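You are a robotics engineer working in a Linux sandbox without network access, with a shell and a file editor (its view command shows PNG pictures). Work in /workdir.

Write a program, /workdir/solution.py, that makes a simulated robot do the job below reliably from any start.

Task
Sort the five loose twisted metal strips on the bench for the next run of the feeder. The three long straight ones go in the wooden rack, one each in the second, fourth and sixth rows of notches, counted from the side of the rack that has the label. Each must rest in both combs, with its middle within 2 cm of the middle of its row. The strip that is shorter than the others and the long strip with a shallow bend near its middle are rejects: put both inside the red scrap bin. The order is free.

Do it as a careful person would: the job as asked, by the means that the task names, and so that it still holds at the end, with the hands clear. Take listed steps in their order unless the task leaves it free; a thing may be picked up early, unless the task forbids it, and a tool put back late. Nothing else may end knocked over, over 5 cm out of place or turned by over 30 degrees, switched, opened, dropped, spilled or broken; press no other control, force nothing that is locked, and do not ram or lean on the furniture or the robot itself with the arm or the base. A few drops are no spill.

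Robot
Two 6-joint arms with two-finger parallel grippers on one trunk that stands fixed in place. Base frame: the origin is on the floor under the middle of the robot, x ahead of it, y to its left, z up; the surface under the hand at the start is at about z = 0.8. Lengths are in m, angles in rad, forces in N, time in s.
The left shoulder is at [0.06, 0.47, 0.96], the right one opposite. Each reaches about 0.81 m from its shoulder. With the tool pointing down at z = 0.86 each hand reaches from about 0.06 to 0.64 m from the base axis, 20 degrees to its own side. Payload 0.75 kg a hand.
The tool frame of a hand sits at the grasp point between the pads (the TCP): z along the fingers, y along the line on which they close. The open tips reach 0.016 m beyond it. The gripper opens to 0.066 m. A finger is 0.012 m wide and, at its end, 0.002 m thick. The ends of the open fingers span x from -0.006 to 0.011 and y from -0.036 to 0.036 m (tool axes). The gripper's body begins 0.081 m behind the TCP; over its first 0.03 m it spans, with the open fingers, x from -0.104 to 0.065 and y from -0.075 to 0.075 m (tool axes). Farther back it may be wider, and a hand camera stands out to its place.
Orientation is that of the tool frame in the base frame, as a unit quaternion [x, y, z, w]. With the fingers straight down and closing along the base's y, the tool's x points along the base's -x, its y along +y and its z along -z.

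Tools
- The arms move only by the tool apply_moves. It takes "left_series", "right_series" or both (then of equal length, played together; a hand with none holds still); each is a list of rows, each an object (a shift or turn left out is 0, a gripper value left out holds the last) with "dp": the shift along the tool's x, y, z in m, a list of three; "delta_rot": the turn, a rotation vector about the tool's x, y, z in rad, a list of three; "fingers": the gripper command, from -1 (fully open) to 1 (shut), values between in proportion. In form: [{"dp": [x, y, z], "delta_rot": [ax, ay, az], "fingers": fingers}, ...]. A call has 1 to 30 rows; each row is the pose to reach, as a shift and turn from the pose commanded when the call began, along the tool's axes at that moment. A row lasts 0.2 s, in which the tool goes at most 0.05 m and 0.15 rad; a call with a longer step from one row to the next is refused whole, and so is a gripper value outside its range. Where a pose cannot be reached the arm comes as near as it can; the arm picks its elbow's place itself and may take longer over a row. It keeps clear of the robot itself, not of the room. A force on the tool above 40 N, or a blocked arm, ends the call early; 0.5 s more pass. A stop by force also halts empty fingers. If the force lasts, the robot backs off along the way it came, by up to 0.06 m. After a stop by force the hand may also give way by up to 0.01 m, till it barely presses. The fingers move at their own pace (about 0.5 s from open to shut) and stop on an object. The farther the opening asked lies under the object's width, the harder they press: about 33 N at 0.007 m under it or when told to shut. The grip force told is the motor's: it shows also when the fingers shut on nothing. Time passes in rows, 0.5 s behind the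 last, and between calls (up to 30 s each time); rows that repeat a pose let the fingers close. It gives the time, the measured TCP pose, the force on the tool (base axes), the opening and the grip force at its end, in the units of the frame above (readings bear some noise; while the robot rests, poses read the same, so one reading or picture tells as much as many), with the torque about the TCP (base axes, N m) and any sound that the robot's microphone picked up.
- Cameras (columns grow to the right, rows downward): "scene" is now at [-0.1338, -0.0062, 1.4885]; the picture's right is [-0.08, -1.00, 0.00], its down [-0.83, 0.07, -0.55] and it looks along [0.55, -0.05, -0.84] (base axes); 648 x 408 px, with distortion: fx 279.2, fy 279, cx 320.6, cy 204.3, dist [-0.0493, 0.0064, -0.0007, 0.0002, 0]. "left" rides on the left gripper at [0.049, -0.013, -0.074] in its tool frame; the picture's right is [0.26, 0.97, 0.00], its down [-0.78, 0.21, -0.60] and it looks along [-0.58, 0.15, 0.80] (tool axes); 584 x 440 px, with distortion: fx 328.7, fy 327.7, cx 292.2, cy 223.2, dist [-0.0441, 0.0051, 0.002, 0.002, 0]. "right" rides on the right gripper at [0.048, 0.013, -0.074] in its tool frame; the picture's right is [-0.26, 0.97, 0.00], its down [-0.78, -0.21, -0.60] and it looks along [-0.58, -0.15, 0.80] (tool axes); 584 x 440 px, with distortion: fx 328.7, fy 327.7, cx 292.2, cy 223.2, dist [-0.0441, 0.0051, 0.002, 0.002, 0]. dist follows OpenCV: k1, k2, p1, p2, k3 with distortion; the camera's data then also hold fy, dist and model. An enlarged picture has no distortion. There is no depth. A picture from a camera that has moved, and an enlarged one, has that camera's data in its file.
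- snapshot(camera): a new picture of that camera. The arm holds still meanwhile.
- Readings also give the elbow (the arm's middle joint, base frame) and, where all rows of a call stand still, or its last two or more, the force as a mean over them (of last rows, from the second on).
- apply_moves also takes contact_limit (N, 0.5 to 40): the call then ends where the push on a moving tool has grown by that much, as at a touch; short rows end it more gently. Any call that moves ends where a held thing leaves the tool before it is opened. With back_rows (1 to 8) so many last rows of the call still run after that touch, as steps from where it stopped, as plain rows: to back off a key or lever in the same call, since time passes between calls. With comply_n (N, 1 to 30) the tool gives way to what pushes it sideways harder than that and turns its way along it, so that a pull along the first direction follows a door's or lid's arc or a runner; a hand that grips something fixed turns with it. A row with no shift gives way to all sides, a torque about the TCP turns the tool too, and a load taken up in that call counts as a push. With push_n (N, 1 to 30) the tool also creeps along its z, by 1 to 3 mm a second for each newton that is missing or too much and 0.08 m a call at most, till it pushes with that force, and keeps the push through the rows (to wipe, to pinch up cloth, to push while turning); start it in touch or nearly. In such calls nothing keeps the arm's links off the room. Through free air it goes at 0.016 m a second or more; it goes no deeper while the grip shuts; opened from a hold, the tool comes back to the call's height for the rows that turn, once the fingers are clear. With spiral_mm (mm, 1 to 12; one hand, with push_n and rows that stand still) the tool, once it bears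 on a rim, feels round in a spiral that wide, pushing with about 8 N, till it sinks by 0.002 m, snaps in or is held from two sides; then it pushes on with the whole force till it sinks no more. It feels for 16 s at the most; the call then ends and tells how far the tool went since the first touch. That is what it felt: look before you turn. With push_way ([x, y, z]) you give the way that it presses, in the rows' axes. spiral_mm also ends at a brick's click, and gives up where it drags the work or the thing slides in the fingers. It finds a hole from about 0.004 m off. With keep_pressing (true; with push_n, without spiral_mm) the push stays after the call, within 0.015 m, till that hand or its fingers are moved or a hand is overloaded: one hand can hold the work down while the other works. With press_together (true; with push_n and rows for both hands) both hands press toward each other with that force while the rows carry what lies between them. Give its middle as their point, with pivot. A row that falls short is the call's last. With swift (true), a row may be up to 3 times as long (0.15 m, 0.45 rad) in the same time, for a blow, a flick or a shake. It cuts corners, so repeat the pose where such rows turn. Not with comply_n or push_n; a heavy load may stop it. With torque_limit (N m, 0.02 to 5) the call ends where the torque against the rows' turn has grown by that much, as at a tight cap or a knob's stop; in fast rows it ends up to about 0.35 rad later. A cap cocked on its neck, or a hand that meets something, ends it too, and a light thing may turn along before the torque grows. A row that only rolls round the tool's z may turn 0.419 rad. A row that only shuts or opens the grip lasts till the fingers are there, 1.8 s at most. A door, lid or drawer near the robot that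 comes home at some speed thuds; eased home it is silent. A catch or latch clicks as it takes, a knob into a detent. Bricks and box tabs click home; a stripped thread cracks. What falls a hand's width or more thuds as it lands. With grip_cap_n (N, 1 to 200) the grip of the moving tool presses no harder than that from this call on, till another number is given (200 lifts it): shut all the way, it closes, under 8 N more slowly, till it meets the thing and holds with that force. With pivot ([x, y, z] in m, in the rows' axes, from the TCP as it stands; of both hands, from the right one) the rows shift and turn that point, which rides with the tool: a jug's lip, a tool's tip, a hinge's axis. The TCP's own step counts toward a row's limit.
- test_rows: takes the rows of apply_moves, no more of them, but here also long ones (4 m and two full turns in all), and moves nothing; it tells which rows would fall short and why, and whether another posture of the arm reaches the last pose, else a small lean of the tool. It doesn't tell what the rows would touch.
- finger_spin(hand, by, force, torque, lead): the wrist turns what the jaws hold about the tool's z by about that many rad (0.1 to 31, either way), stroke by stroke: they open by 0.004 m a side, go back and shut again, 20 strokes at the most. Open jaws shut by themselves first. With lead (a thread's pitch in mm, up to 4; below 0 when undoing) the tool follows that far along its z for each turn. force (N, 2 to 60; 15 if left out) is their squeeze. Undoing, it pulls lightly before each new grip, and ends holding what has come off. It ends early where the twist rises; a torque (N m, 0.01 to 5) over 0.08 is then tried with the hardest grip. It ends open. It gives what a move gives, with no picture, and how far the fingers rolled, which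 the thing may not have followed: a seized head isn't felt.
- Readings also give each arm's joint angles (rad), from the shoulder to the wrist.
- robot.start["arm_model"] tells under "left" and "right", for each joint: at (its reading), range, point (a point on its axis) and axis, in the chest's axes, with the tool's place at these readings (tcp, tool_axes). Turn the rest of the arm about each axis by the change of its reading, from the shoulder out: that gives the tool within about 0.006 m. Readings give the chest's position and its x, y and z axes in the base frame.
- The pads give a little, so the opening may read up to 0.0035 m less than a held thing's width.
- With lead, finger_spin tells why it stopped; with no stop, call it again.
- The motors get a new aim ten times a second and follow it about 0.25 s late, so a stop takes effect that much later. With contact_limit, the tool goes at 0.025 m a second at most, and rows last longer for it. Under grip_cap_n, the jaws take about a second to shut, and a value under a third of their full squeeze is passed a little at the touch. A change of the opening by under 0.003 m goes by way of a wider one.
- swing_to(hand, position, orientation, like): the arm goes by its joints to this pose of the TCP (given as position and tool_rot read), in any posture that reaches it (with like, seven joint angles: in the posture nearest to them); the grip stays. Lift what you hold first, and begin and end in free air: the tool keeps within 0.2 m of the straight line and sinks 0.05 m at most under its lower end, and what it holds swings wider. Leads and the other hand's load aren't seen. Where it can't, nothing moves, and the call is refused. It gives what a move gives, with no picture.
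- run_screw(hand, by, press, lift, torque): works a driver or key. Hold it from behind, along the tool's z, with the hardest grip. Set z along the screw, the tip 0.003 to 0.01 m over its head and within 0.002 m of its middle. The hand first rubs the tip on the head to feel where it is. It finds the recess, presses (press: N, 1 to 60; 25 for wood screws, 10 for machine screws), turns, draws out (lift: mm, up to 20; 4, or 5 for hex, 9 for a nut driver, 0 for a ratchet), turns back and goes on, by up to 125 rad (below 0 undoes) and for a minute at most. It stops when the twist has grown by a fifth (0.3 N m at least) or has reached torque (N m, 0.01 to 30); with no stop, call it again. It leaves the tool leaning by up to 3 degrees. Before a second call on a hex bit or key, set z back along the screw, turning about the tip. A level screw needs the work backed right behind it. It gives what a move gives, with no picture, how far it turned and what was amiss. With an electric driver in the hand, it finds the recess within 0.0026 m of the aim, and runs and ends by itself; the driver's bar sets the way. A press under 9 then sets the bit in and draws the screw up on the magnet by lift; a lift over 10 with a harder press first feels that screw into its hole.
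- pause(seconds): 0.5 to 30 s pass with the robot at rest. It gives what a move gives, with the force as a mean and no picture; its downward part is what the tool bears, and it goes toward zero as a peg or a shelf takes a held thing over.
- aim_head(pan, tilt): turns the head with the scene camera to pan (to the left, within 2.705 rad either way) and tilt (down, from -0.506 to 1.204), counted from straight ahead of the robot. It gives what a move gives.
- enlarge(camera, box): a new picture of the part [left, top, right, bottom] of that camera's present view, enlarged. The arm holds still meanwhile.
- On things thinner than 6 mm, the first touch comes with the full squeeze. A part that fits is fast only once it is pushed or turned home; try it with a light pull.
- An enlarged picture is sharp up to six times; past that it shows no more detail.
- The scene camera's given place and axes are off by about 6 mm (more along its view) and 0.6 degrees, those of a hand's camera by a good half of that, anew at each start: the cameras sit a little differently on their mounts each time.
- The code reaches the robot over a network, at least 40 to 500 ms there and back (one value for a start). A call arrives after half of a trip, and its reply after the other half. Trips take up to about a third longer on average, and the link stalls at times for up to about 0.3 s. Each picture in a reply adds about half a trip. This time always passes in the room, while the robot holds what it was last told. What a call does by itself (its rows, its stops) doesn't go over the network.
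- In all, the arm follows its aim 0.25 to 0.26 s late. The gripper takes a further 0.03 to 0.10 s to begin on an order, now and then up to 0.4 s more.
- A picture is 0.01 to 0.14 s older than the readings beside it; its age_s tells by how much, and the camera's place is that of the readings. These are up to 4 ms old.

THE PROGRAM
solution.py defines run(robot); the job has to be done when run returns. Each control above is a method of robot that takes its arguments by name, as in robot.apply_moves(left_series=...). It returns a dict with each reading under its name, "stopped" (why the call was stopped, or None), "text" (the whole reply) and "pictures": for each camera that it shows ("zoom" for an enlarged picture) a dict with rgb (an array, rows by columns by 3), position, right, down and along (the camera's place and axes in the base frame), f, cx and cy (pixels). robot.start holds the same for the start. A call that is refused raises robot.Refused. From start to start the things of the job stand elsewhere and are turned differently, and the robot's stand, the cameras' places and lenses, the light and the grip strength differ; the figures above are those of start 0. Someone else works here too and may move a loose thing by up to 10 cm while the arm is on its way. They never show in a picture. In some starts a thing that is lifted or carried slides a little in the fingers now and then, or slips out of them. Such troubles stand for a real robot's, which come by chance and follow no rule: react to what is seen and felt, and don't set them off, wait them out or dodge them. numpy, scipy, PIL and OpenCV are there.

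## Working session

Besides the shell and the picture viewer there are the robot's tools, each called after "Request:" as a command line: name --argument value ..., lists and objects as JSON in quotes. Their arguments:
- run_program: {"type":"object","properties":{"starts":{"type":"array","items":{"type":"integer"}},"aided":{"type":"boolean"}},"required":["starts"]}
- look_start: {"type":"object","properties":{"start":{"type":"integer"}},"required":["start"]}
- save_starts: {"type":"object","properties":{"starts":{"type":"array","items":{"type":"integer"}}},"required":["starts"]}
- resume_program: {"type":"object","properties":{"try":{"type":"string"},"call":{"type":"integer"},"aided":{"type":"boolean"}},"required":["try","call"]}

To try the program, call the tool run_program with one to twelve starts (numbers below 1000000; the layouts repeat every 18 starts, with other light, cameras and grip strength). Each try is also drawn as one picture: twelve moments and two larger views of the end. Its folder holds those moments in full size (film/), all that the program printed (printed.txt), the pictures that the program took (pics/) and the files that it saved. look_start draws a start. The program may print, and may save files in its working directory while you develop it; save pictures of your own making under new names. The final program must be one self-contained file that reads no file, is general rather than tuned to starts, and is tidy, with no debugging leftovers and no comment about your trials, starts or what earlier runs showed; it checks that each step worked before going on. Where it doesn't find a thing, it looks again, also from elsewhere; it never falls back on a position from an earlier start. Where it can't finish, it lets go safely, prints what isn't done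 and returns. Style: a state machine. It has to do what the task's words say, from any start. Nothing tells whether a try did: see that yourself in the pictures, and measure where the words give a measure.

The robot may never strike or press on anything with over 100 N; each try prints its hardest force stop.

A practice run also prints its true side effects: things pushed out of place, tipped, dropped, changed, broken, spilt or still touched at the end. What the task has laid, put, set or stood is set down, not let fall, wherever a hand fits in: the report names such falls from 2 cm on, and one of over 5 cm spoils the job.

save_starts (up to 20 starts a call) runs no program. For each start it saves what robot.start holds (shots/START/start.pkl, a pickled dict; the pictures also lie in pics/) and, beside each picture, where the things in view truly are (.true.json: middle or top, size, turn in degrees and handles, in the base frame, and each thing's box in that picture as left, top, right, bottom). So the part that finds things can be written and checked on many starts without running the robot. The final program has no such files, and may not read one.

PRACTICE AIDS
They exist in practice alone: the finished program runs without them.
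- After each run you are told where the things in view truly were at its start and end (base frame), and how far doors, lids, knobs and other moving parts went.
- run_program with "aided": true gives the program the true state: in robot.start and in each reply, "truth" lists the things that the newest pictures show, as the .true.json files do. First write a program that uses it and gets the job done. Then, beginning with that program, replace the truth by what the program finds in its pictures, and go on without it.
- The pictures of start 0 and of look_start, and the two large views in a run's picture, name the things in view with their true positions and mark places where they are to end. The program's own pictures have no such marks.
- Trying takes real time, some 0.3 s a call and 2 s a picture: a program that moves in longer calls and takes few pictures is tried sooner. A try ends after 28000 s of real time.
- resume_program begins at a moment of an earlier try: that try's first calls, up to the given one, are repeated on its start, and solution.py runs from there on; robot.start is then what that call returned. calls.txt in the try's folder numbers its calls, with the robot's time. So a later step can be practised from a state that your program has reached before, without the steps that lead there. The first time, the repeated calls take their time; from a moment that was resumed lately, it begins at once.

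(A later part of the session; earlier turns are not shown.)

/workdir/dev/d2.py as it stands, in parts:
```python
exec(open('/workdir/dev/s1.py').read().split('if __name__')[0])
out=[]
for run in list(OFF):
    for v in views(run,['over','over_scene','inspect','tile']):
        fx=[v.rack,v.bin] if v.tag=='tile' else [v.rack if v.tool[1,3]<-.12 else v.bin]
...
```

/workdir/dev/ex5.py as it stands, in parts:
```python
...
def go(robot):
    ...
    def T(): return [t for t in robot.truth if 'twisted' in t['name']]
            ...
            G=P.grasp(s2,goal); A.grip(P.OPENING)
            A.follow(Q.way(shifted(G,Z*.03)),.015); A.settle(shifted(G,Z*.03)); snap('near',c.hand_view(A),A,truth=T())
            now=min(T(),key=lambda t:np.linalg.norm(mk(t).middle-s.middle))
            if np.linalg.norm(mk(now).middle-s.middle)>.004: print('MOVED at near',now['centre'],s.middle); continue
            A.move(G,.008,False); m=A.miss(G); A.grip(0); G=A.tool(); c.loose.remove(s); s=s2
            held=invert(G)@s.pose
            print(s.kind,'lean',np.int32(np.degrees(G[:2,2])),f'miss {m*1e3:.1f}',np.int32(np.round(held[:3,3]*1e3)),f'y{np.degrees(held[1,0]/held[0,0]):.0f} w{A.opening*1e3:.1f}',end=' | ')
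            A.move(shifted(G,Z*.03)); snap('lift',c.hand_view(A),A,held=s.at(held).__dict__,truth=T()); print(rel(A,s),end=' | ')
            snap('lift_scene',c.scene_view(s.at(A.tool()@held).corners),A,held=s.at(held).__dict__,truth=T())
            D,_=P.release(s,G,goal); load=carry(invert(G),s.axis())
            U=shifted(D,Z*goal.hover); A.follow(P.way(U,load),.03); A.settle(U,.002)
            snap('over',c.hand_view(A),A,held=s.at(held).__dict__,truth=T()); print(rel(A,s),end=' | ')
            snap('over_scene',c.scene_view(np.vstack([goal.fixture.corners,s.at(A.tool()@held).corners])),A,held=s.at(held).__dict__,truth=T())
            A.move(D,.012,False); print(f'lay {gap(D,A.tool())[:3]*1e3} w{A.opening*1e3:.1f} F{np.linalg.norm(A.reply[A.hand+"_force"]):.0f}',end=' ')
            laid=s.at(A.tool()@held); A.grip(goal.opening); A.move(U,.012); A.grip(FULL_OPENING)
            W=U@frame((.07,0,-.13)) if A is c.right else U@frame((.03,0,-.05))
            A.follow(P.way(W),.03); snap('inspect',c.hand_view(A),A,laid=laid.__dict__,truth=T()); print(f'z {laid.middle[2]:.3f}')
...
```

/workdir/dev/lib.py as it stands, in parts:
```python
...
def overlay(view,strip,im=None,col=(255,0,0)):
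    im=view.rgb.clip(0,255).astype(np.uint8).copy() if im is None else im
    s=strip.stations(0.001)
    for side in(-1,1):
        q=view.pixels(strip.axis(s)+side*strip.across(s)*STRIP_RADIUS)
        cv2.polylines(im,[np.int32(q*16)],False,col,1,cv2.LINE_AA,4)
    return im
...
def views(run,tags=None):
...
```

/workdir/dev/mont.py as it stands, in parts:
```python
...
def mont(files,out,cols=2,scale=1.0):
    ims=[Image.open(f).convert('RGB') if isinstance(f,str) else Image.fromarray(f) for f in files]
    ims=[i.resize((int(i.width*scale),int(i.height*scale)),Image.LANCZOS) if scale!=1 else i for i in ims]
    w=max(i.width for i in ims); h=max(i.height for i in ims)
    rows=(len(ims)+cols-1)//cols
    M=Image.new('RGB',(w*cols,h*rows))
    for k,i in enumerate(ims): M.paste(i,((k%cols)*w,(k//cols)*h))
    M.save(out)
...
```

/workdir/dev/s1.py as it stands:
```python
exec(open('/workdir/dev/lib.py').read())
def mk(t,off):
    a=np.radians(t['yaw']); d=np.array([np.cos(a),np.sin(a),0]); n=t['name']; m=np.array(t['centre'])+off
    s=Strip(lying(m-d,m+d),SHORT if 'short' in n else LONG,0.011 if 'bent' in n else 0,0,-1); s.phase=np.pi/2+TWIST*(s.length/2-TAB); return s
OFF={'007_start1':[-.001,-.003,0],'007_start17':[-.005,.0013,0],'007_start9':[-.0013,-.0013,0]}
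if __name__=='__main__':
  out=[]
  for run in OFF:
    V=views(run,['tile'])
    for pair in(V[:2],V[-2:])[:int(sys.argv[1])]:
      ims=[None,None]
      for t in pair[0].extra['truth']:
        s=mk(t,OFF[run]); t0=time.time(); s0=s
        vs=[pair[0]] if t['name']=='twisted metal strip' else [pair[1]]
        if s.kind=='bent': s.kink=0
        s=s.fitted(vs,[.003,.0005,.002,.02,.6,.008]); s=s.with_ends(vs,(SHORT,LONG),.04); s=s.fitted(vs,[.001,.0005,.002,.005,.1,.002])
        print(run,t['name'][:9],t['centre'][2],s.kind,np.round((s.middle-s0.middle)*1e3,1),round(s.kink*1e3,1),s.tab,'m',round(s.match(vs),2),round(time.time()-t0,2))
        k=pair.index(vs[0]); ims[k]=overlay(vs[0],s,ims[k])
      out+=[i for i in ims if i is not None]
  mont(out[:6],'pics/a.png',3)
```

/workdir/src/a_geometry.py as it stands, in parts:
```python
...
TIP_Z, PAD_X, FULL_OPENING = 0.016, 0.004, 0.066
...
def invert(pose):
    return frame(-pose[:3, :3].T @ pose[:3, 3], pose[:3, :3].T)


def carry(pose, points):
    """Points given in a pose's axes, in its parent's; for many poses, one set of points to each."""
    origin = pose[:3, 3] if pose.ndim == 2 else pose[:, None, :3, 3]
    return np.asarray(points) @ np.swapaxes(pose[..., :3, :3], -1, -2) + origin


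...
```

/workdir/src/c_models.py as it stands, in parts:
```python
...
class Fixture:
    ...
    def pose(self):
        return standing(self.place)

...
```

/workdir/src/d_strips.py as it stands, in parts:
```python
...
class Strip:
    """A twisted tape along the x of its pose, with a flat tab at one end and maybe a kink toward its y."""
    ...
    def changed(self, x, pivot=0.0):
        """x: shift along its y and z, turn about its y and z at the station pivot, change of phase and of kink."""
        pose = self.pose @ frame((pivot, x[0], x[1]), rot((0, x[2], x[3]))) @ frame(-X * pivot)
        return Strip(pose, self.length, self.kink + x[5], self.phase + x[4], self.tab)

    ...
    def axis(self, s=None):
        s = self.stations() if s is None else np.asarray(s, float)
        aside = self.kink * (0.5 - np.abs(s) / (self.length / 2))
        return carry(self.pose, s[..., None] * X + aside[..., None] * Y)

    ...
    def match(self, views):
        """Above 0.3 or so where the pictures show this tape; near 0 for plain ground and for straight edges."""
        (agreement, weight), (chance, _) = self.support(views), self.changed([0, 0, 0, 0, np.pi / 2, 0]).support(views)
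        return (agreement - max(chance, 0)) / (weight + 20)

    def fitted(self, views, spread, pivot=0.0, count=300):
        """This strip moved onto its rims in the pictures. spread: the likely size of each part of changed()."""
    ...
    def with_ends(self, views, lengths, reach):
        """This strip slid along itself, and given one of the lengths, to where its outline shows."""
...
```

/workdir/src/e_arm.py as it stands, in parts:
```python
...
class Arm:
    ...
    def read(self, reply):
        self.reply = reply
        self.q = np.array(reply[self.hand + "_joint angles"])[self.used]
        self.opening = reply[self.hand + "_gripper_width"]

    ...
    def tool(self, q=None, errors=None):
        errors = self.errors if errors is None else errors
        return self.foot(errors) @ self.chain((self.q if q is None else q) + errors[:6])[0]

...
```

View /workdir/pics/a.png

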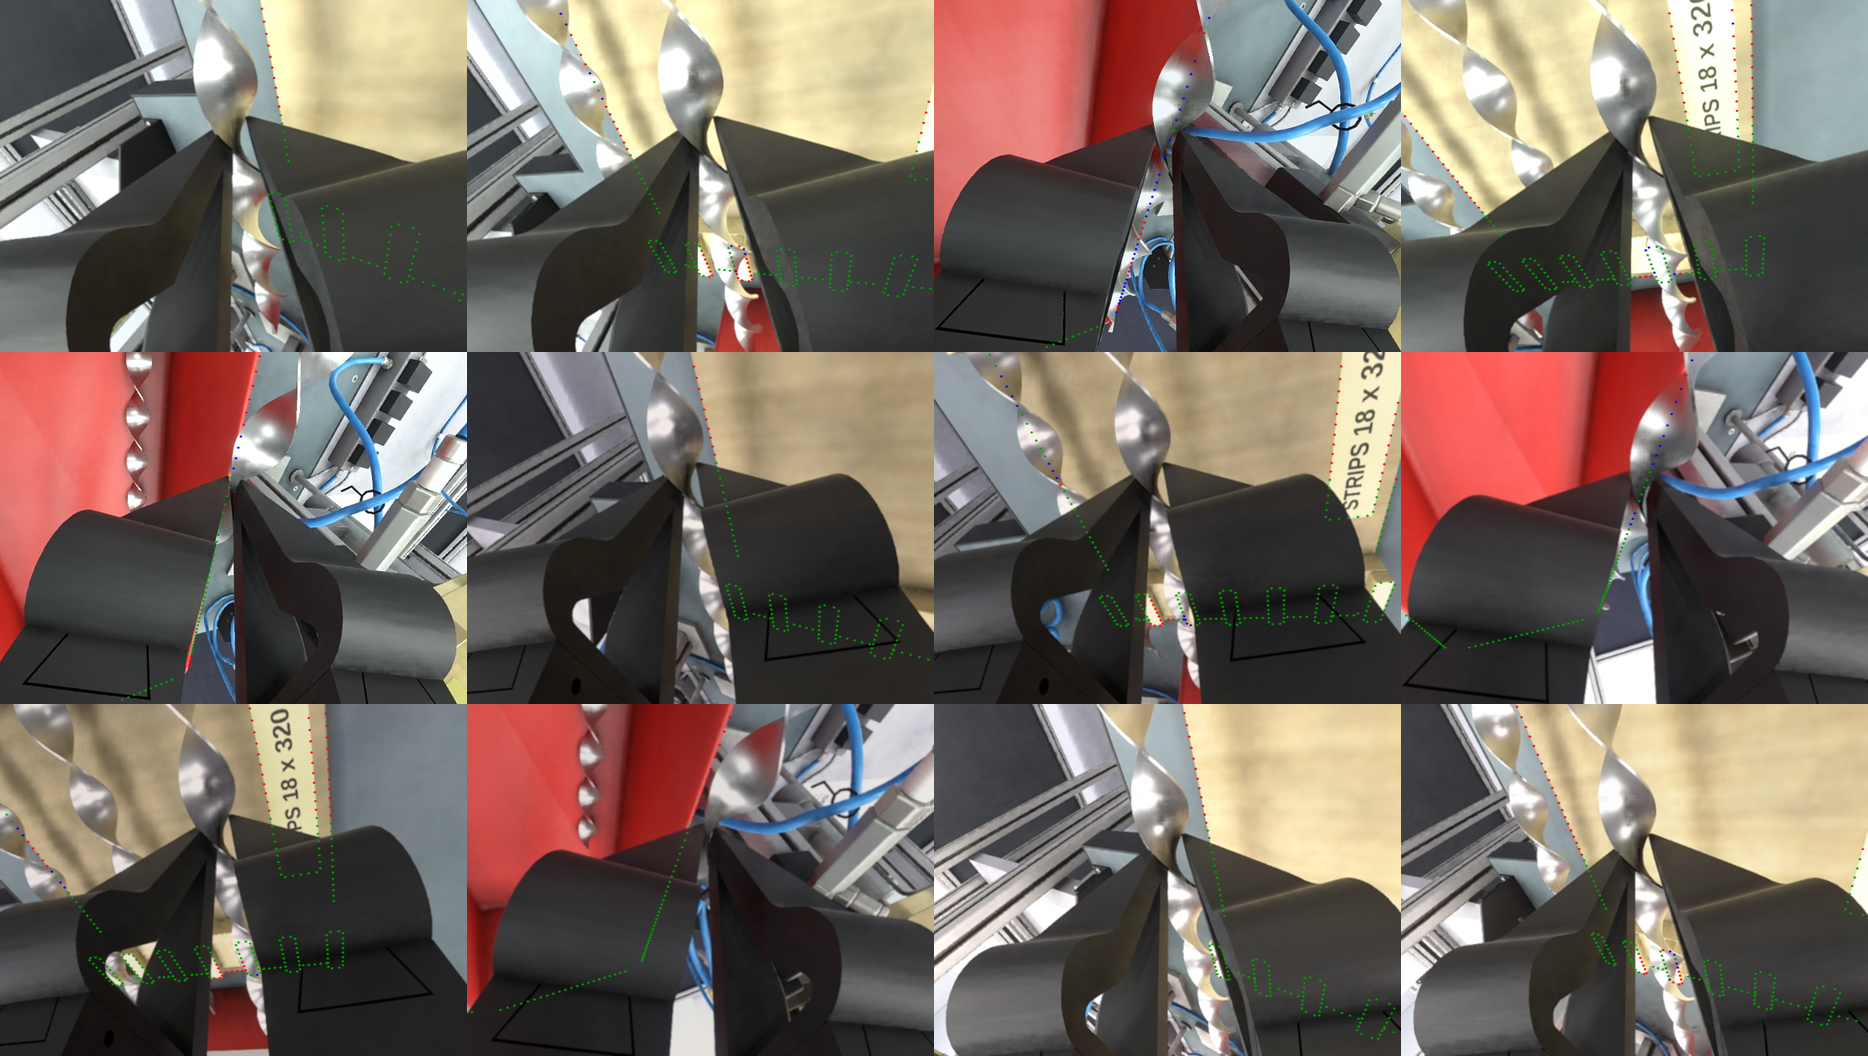

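```bash
cd /workdir && export OMP_NUM_THREADS=1 && cat > dev/s2.py <<'E'
exec(open('/workdir/dev/s1.py').read().split('if __name__')[0])
out=[]; rnd=np.random.default_rng(1)
for run in OFF:
    V=views(run,['lift','lift_scene','over','over_scene'])
    for a,b in zip(V[::2],V[1::2]):
        d=a.extra['held']; s0=Strip(a.tool@d['pose'],d['length'],d['kink'],d['phase'],d['tab'])
        t=min(a.extra['truth'],key=lambda t:np.linalg.norm(t['centre']-s0.middle)); T=mk(t,OFF[run])
        piv=carry(invert(s0.pose),carry(a.tool,X*PAD_X))[0]
        line=f"{run[9:]} {a.tag} {t['name'][:5]} true {np.degrees(np.arcsin(np.cross(s0.pose[:3,0],T.pose[:3,0])[2]*np.sign(s0.pose[:3,0]@T.pose[:3,0]))):4.1f} |"
        for k in range(4):
            s1=s0.changed(rnd.uniform(-1,1,6)*[0,.004,.2,.1,.6,0]*(k>0),piv)
            t0=time.time(); s=s1.fitted([a],[.002,.003,.12,.12,.4,.0005],piv,600); s=s.fitted([a,b],[.001,.001,.03,.02,.1,.001],piv); c=np.cross(s0.pose[:3,0],s.pose[:3,0])
            line+=f" y{np.degrees(c[2]):4.1f} p{np.degrees(s.pose[2,0]):4.1f} m{s.match([a]):.2f} {s.match([b]):.2f}|"
            if k==0:
                e=s.with_ends([a,b],[s.length],.04); line+=f" {np.round((e.middle-T.middle)*1e3)}|"; out+=[overlay(a,s),overlay(b,e)]
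        print(line,round(time.time()-t0,2))
mont(out[:2]+out[16:20]+out[-6:],'pics/a.png',4,.8)
E
python dev/s2.py
```

```text
1 lift twist true -3.3 | y-3.3 p 0.2 m0.41 0.50| [ 0. -0. -0.]| y-3.3 p 0.1 m0.42 0.50| y-3.3 p 0.2 m0.42 0.50| y-3.3 p 0.1 m0.42 0.50| 0.25
1 over twist true -2.9 | y-3.5 p-1.0 m0.48 0.34| [-0.  0.  1.]| y-3.5 p-1.3 m0.48 0.29| y-3.5 p-1.2 m0.49 0.30| y-3.4 p-1.2 m0.49 0.30| 0.18
1 lift twist true -2.6 | y-2.5 p-0.1 m0.37 0.47| [-0. -0.  1.]| y-2.4 p-0.2 m0.37 0.47| y-2.4 p-0.1 m0.37 0.47| y-2.6 p 0.1 m0.35 0.47| 0.21
1 over twist true -2.9 | y-2.4 p-0.9 m0.44 0.35| [ 0. -2.  0.]| y-2.4 p-0.8 m0.44 0.34| y-2.6 p-0.7 m0.43 0.37| y-2.5 p-0.7 m0.43 0.36| 0.25
1 lift short true -0.4 | y-0.2 p 0.7 m0.41 0.50| [-0. -1. -0.]| y-0.2 p 0.7 m0.41 0.50| y-0.2 p 0.7 m0.41 0.50| y-0.2 p 0.7 m0.41 0.50| 0.18
1 over short true -0.9 | y-0.0 p 1.1 m0.46 0.41| [-1. -0.  1.]| y-0.1 p 1.0 m0.46 0.41| y 8.8 p-0.5 m0.26 -0.05| y-0.1 p 1.0 m0.47 0.41| 0.2
1 lift twist true -1.8 | y-1.5 p-0.2 m0.39 0.48| [-0.  0.  0.]| y-1.5 p-0.2 m0.39 0.48| y-1.4 p-0.2 m0.39 0.48| y-1.5 p-0.2 m0.39 0.48| 0.24
1 over twist true -1.9 | y-1.5 p-0.1 m0.41 0.51| [-0. -1.  0.]| y-1.5 p-0.2 m0.42 0.50| y-1.5 p-0.1 m0.42 0.50| y-1.5 p-0.2 m0.41 0.50| 0.27
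1 lift bent  true -18.6 | y-12.3 p-5.3 m0.32 0.34| [-0. -0. -7.]| y-12.4 p-5.3 m0.31 0.34| y-12.2 p-5.5 m0.31 0.34| y-8.7 p-11.3 m0.31 0.26| 0.23
1 over bent  true -18.3 | y-9.4 p-8.0 m0.30 0.45| [ 3. -3. -7.]| y12.0 p12.6 m0.16 0.03| y-12.9 p-4.9 m0.29 0.51| y11.6 p-6.7 m0.08 0.00| 0.32
17 lift twist true -2.6 | y-2.2 p 0.2 m0.26 0.47| [ 0. -1. -0.]| y-2.2 p 0.2 m0.26 0.47| y-2.1 p 0.1 m0.27 0.47| y-2.2 p 0.3 m0.25 0.47| 0.23
17 over twist true -2.3 | y-2.1 p-0.7 m0.36 0.49| [1. 1. 1.]| y-1.9 p-1.0 m0.38 0.48| y-2.1 p-0.8 m0.35 0.50| y-2.0 p-0.9 m0.38 0.48| 0.34
17 lift twist true -3.7 | y-3.6 p 0.1 m0.24 0.46| [-0. -0.  0.]| y-3.6 p 0.1 m0.25 0.45| y-3.6 p 0.1 m0.24 0.46| y-3.6 p 0.1 m0.24 0.46| 0.43
17 over twist true -3.2 | y-3.5 p-1.0 m0.34 0.45| [ 1. -0. -0.]| y-3.5 p-0.9 m0.34 0.44| y-3.4 p-1.0 m0.33 0.45| y-3.5 p-0.9 m0.34 0.44| 0.41
17 lift short true -1.8 | y-2.1 p-0.6 m0.31 0.45| [ 0. -1. -1.]| y-2.1 p-0.6 m0.31 0.46| y-2.1 p-0.6 m0.31 0.46| y-2.1 p-0.7 m0.31 0.46| 0.28
17 over short true -1.7 | y-2.6 p-0.3 m0.48 0.51| [-1.  0. -0.]| y-2.7 p-0.3 m0.49 0.51| y-1.7 p-1.1 m0.47 0.50| y-2.7 p-0.3 m0.48 0.51| 0.29
17 lift twist true -2.1 | y-2.3 p 0.4 m0.30 0.45| [-0. -2.  1.]| y-2.3 p 0.4 m0.30 0.46| y-2.3 p 0.4 m0.30 0.45| y-2.3 p 0.4 m0.30 0.45| 0.36
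17 over twist true -2.4 | y-2.4 p-0.0 m0.33 0.51| [ 1. -1. -0.]| y-2.4 p-0.0 m0.32 0.51| y-2.4 p-0.0 m0.33 0.51| y-2.4 p-0.0 m0.33 0.51| 0.37
17 lift bent  true -16.4 | y-13.2 p 2.9 m0.25 0.38| [ 5. -3.  0.]| y-13.8 p 1.9 m0.27 0.39| y-13.4 p 2.4 m0.25 0.39| y-13.2 p 2.8 m0.25 0.39| 0.31
17 over bent  true -16.5 | y-12.5 p 5.8 m0.37 0.51| [ 7. -2. -0.]| y 0.2 p10.3 m0.26 0.04| y-12.6 p 5.7 m0.36 0.50| y-12.5 p 5.7 m0.34 0.51| 0.31
9 lift twist true -0.5 | y-0.5 p-0.0 m0.35 0.43| [ 1. -2. -0.]| y-0.5 p-0.0 m0.34 0.44| y-0.5 p-0.0 m0.35 0.43| y-0.5 p-0.1 m0.36 0.42| 0.38
9 over twist true -0.0 | y-0.1 p-0.5 m0.45 0.43| [ 1. -1.  1.]| y-0.3 p-0.4 m0.45 0.42| y-0.1 p-0.5 m0.45 0.43| y-0.1 p-0.5 m0.45 0.43| 0.34
9 lift twist true -0.9 | y-1.0 p 0.2 m0.34 0.45| [-0.  1.  0.]| y-1.0 p 0.2 m0.34 0.44| y-1.1 p 0.2 m0.34 0.45| y-1.1 p 0.2 m0.34 0.45| 0.39
9 over twist true -1.1 | y-0.8 p-0.4 m0.48 0.45| [ 1. -2. -0.]| y-0.8 p-0.3 m0.47 0.45| y-0.9 p-0.4 m0.48 0.45| y-0.9 p 0.6 m0.36 0.23| 0.36
9 lift twist true -0.9 | y-0.1 p-1.5 m0.25 0.44| [-0.  1.  0.]| y-0.1 p-1.3 m0.26 0.45| y-0.1 p-1.4 m0.25 0.44| y-0.1 p-1.5 m0.25 0.44| 0.39
9 over twist true -0.7 | y-0.6 p-0.4 m0.44 0.39| [-0. -1. -0.]| y-0.7 p-0.4 m0.45 0.39| y-0.9 p-0.2 m0.43 0.38| y-0.7 p-0.4 m0.44 0.39| 0.35
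9 lift short true -1.3 | y-1.8 p-0.6 m0.33 0.44| [-0.  1.  1.]| y-1.8 p-0.5 m0.33 0.44| y-1.8 p-0.6 m0.34 0.45| y-1.8 p-0.6 m0.32 0.44| 0.2
9 over short true -1.1 | y-1.0 p 0.6 m0.40 0.49| [ 1. -1. -1.]| y-0.8 p 0.9 m0.41 0.48| y-1.1 p 0.4 m0.38 0.50| y-0.8 p 1.0 m0.42 0.48| 0.19
9 lift bent  true -11.8 | y-6.0 p 2.3 m0.31 0.13| [11. -6. -2.]| y-0.9 p-4.2 m0.23 0.02| y-1.6 p-4.0 m0.25 0.05| y-0.9 p-4.2 m0.24 0.02| 0.21
9 over bent  true -10.0 | y-5.3 p 3.4 m0.34 0.06| [10. -2.  9.]| y-4.1 p 5.0 m0.27 0.12| y 4.9 p-14.5 m0.12 0.06| y 0.3 p 9.6 m0.25 0.11| 0.18
```

View /workdir/pics/a.png

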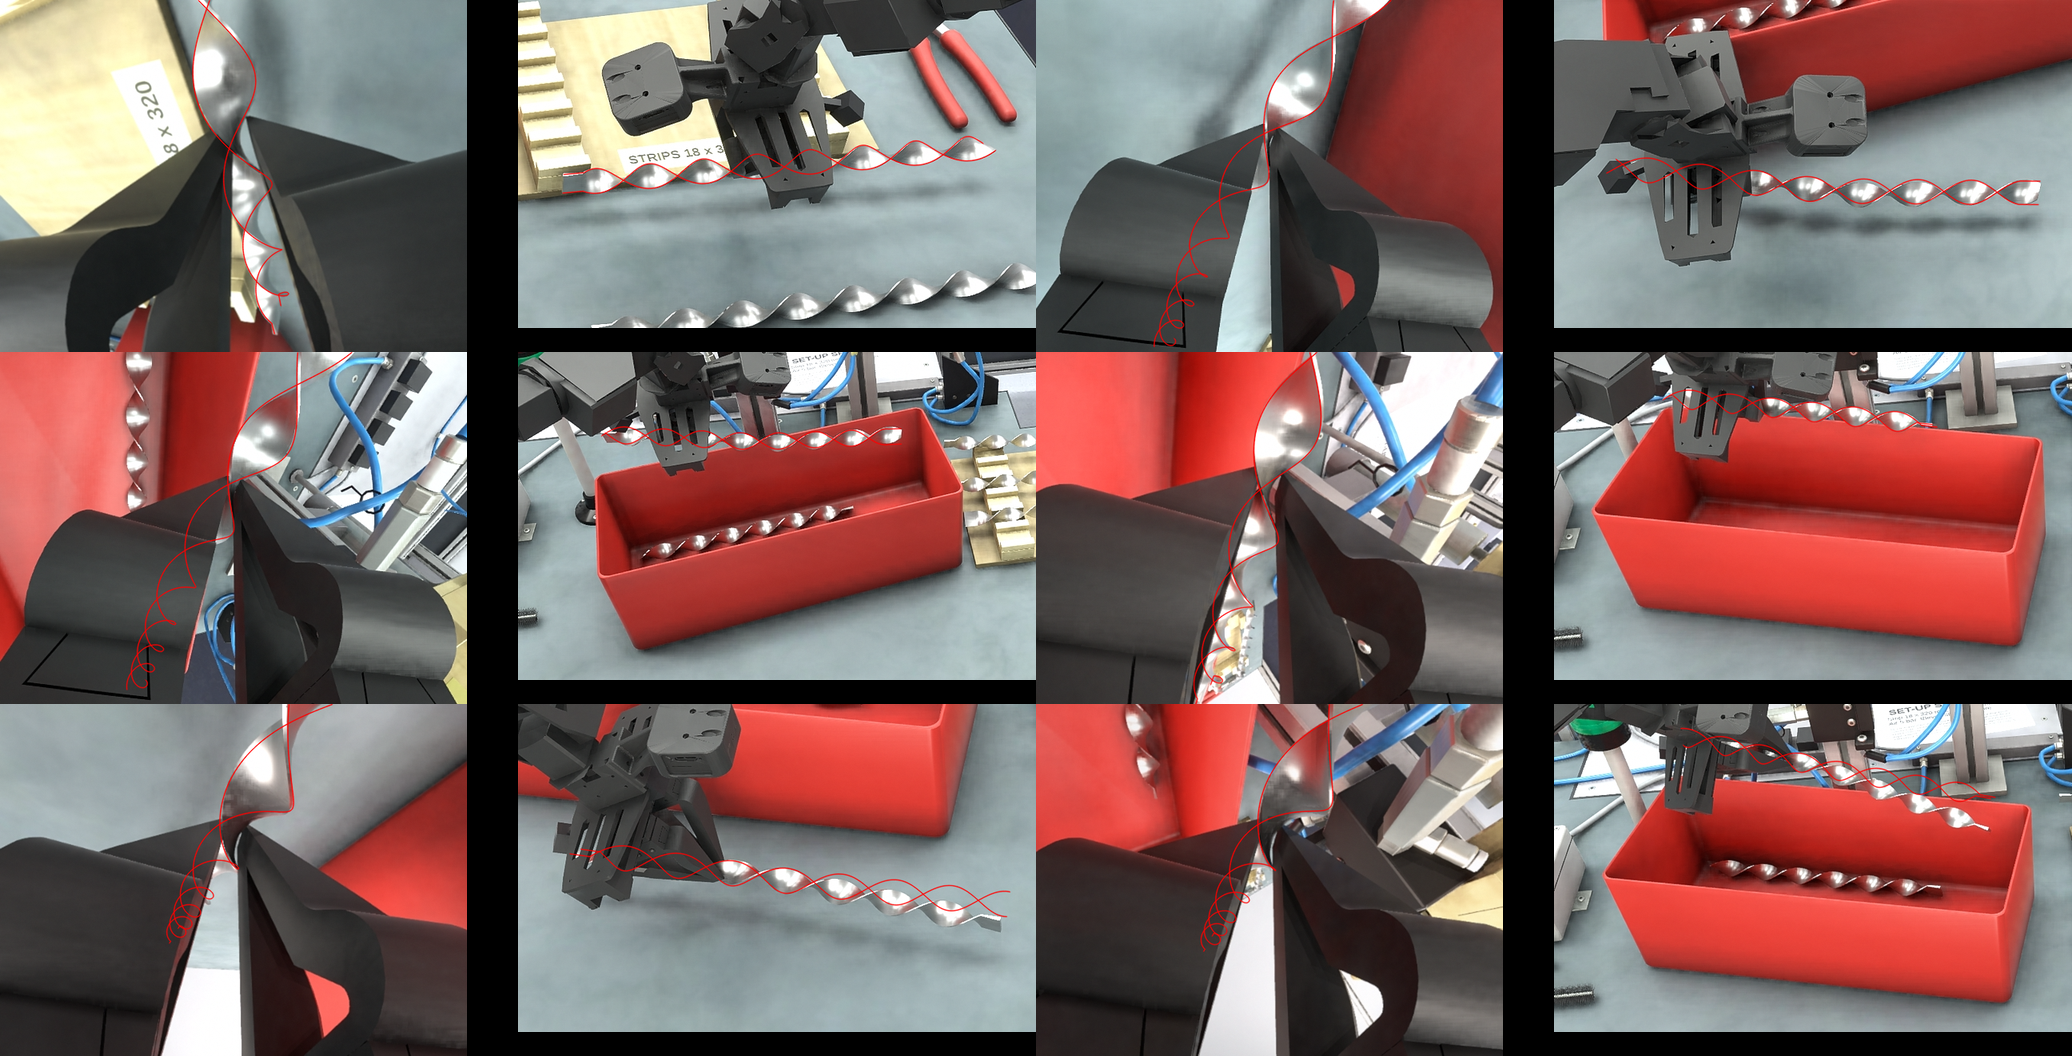

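```bash
cd /workdir && export OMP_NUM_THREADS=1 && cat > dev/s3.py <<'E'
exec(open('/workdir/dev/s1.py').read().split('if __name__')[0])
out=[]; rnd=np.random.default_rng(1)
for run in OFF:
    V=views(run,['lift','lift_scene','over','over_scene'])
    for a,b in list(zip(V[::2],V[1::2]))[-2:]:
        d=a.extra['held']; s0=Strip(a.tool@d['pose'],d['length'],d['kink'],d['phase'],d['tab'])
        t=min(a.extra['truth'],key=lambda t:np.linalg.norm(t['centre']-s0.middle)); T=mk(t,OFF[run])
        piv=carry(invert(s0.pose),carry(a.tool,X*PAD_X))[0]
        line=f"{run[9:]} {a.tag} true {np.degrees(np.arcsin(np.cross(s0.pose[:3,0],T.pose[:3,0])[2]*np.sign(s0.pose[:3,0]@T.pose[:3,0]))):4.1f} k{s0.kink*1e3:.1f} piv {piv:.3f}|"
        R=[]
        for k in range(25):
            s1=s0.changed(rnd.uniform(-1,1,6)*[0.002,.006,.15,.3,.8,0]*(k>0),piv)
            s=s1.fitted([a,b],[.002,.003,.05,.07,.3,.004],piv,300); R.append((s.match([a,b]),s))
        R.sort(key=lambda r:-r[0])
        for m,s in R[:3]:
            c=np.cross(s0.pose[:3,0],s.pose[:3,0]); dd=carry(invert(s0.pose),s.axis([piv]))[0]-carry(invert(s0.pose),s0.axis([piv]))[0]
            line+=f" y{np.degrees(c[2]):4.1f} p{np.degrees(s.pose[2,0]):4.1f} d{np.round(dd[1:]*1e3,1)} ph{s.phase-s0.phase:.2f} k{s.kink*1e3:.1f} m{s.match([a]):.2f} {s.match([b]):.2f}|"
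        s=R[0][1]; e=s.with_ends([a,b],[s.length],.04); line+=f" {np.round((e.middle-T.middle)*1e3)}|"; out+=[overlay(a,s),overlay(b,e)]
        print(line,np.round([r[0] for r in R[:12]],2))
mont(out,'pics/a.png',4,.8)
E
python dev/s3.py
```

```text
1 lift true -18.6 k-8.1 piv -0.070| y-15.2 p-1.0 d[ 1.  -1.8] ph0.16 k-10.8 m0.34 0.35| y-15.2 p-1.0 d[ 1.2 -1.7] ph0.20 k-10.6 m0.35 0.34| y-15.3 p-0.9 d[ 1.6 -2.3] ph0.21 k-10.6 m0.35 0.34| [-4. -0. -1.]| [0.36 0.36 0.36 0.35 0.35 0.35 0.35 0.35 0.34 0.34 0.34 0.34]
1 over true -18.3 k-8.1 piv -0.070| y-16.6 p-1.2 d[ 2.  -5.1] ph0.04 k-12.4 m0.34 0.56| y-15.9 p-2.0 d[ 1.1 -3.1] ph0.11 k-12.3 m0.33 0.56| y-15.6 p-2.4 d[ 1.  -2.7] ph0.16 k-13.2 m0.30 0.56| [-5. -2. -3.]| [0.5  0.49 0.48 0.48 0.48 0.48 0.47 0.47 0.47 0.46 0.42 0.12]
17 lift true -16.4 k-11.8 piv 0.058| y-15.6 p-0.3 d[-0.4 -1.2] ph-0.00 k-6.2 m0.28 0.41| y-15.0 p 0.7 d[-0.5 -1.1] ph-0.05 k-6.4 m0.29 0.41| y-15.3 p 0.2 d[-0.7 -1.4] ph-0.04 k-6.3 m0.29 0.41| [ 4. -3.  1.]| [0.41 0.4  0.4  0.4  0.4  0.4  0.4  0.39 0.12 0.12 0.1  0.1 ]
17 over true -16.5 k-11.8 piv 0.058| y-12.3 p 5.9 d[-1.2 -3.2] ph0.07 k-9.8 m0.39 0.53| y-12.3 p 5.9 d[-0.8 -2.6] ph0.07 k-9.9 m0.38 0.52| y-12.0 p 6.2 d[-0.8 -2.5] ph0.08 k-9.9 m0.37 0.53| [ 9. -3. -2.]| [0.52 0.51 0.51 0.51 0.51 0.51 0.5  0.5  0.5  0.49 0.49 0.49]
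9 lift true -11.8 k4.4 piv 0.056| y-8.8 p 2.8 d[-0.7 -0.5] ph0.03 k-6.9 m0.33 0.44| y-8.6 p 3.2 d[-0.6 -0.4] ph0.05 k-6.8 m0.32 0.44| y-8.6 p 3.3 d[-0.8 -0.4] ph0.01 k-6.5 m0.32 0.44| [ 7. -1. -2.]| [0.43 0.43 0.42 0.42 0.42 0.41 0.41 0.41 0.41 0.41 0.4  0.39]
9 over true -10.0 k4.4 piv 0.056| y-8.2 p 8.8 d[-0.9 -2.1] ph-0.06 k-7.5 m0.29 0.53| y-7.8 p 9.1 d[-0.7 -2.1] ph-0.03 k-7.6 m0.27 0.53| y-7.7 p 9.7 d[-1. -1.] ph-0.09 k-6.0 m0.21 0.54| [ 6. -0.  2.]| [0.48 0.48 0.46 0.45 0.42 0.42 0.42 0.42 0.42 0.41 0.4  0.38]
```

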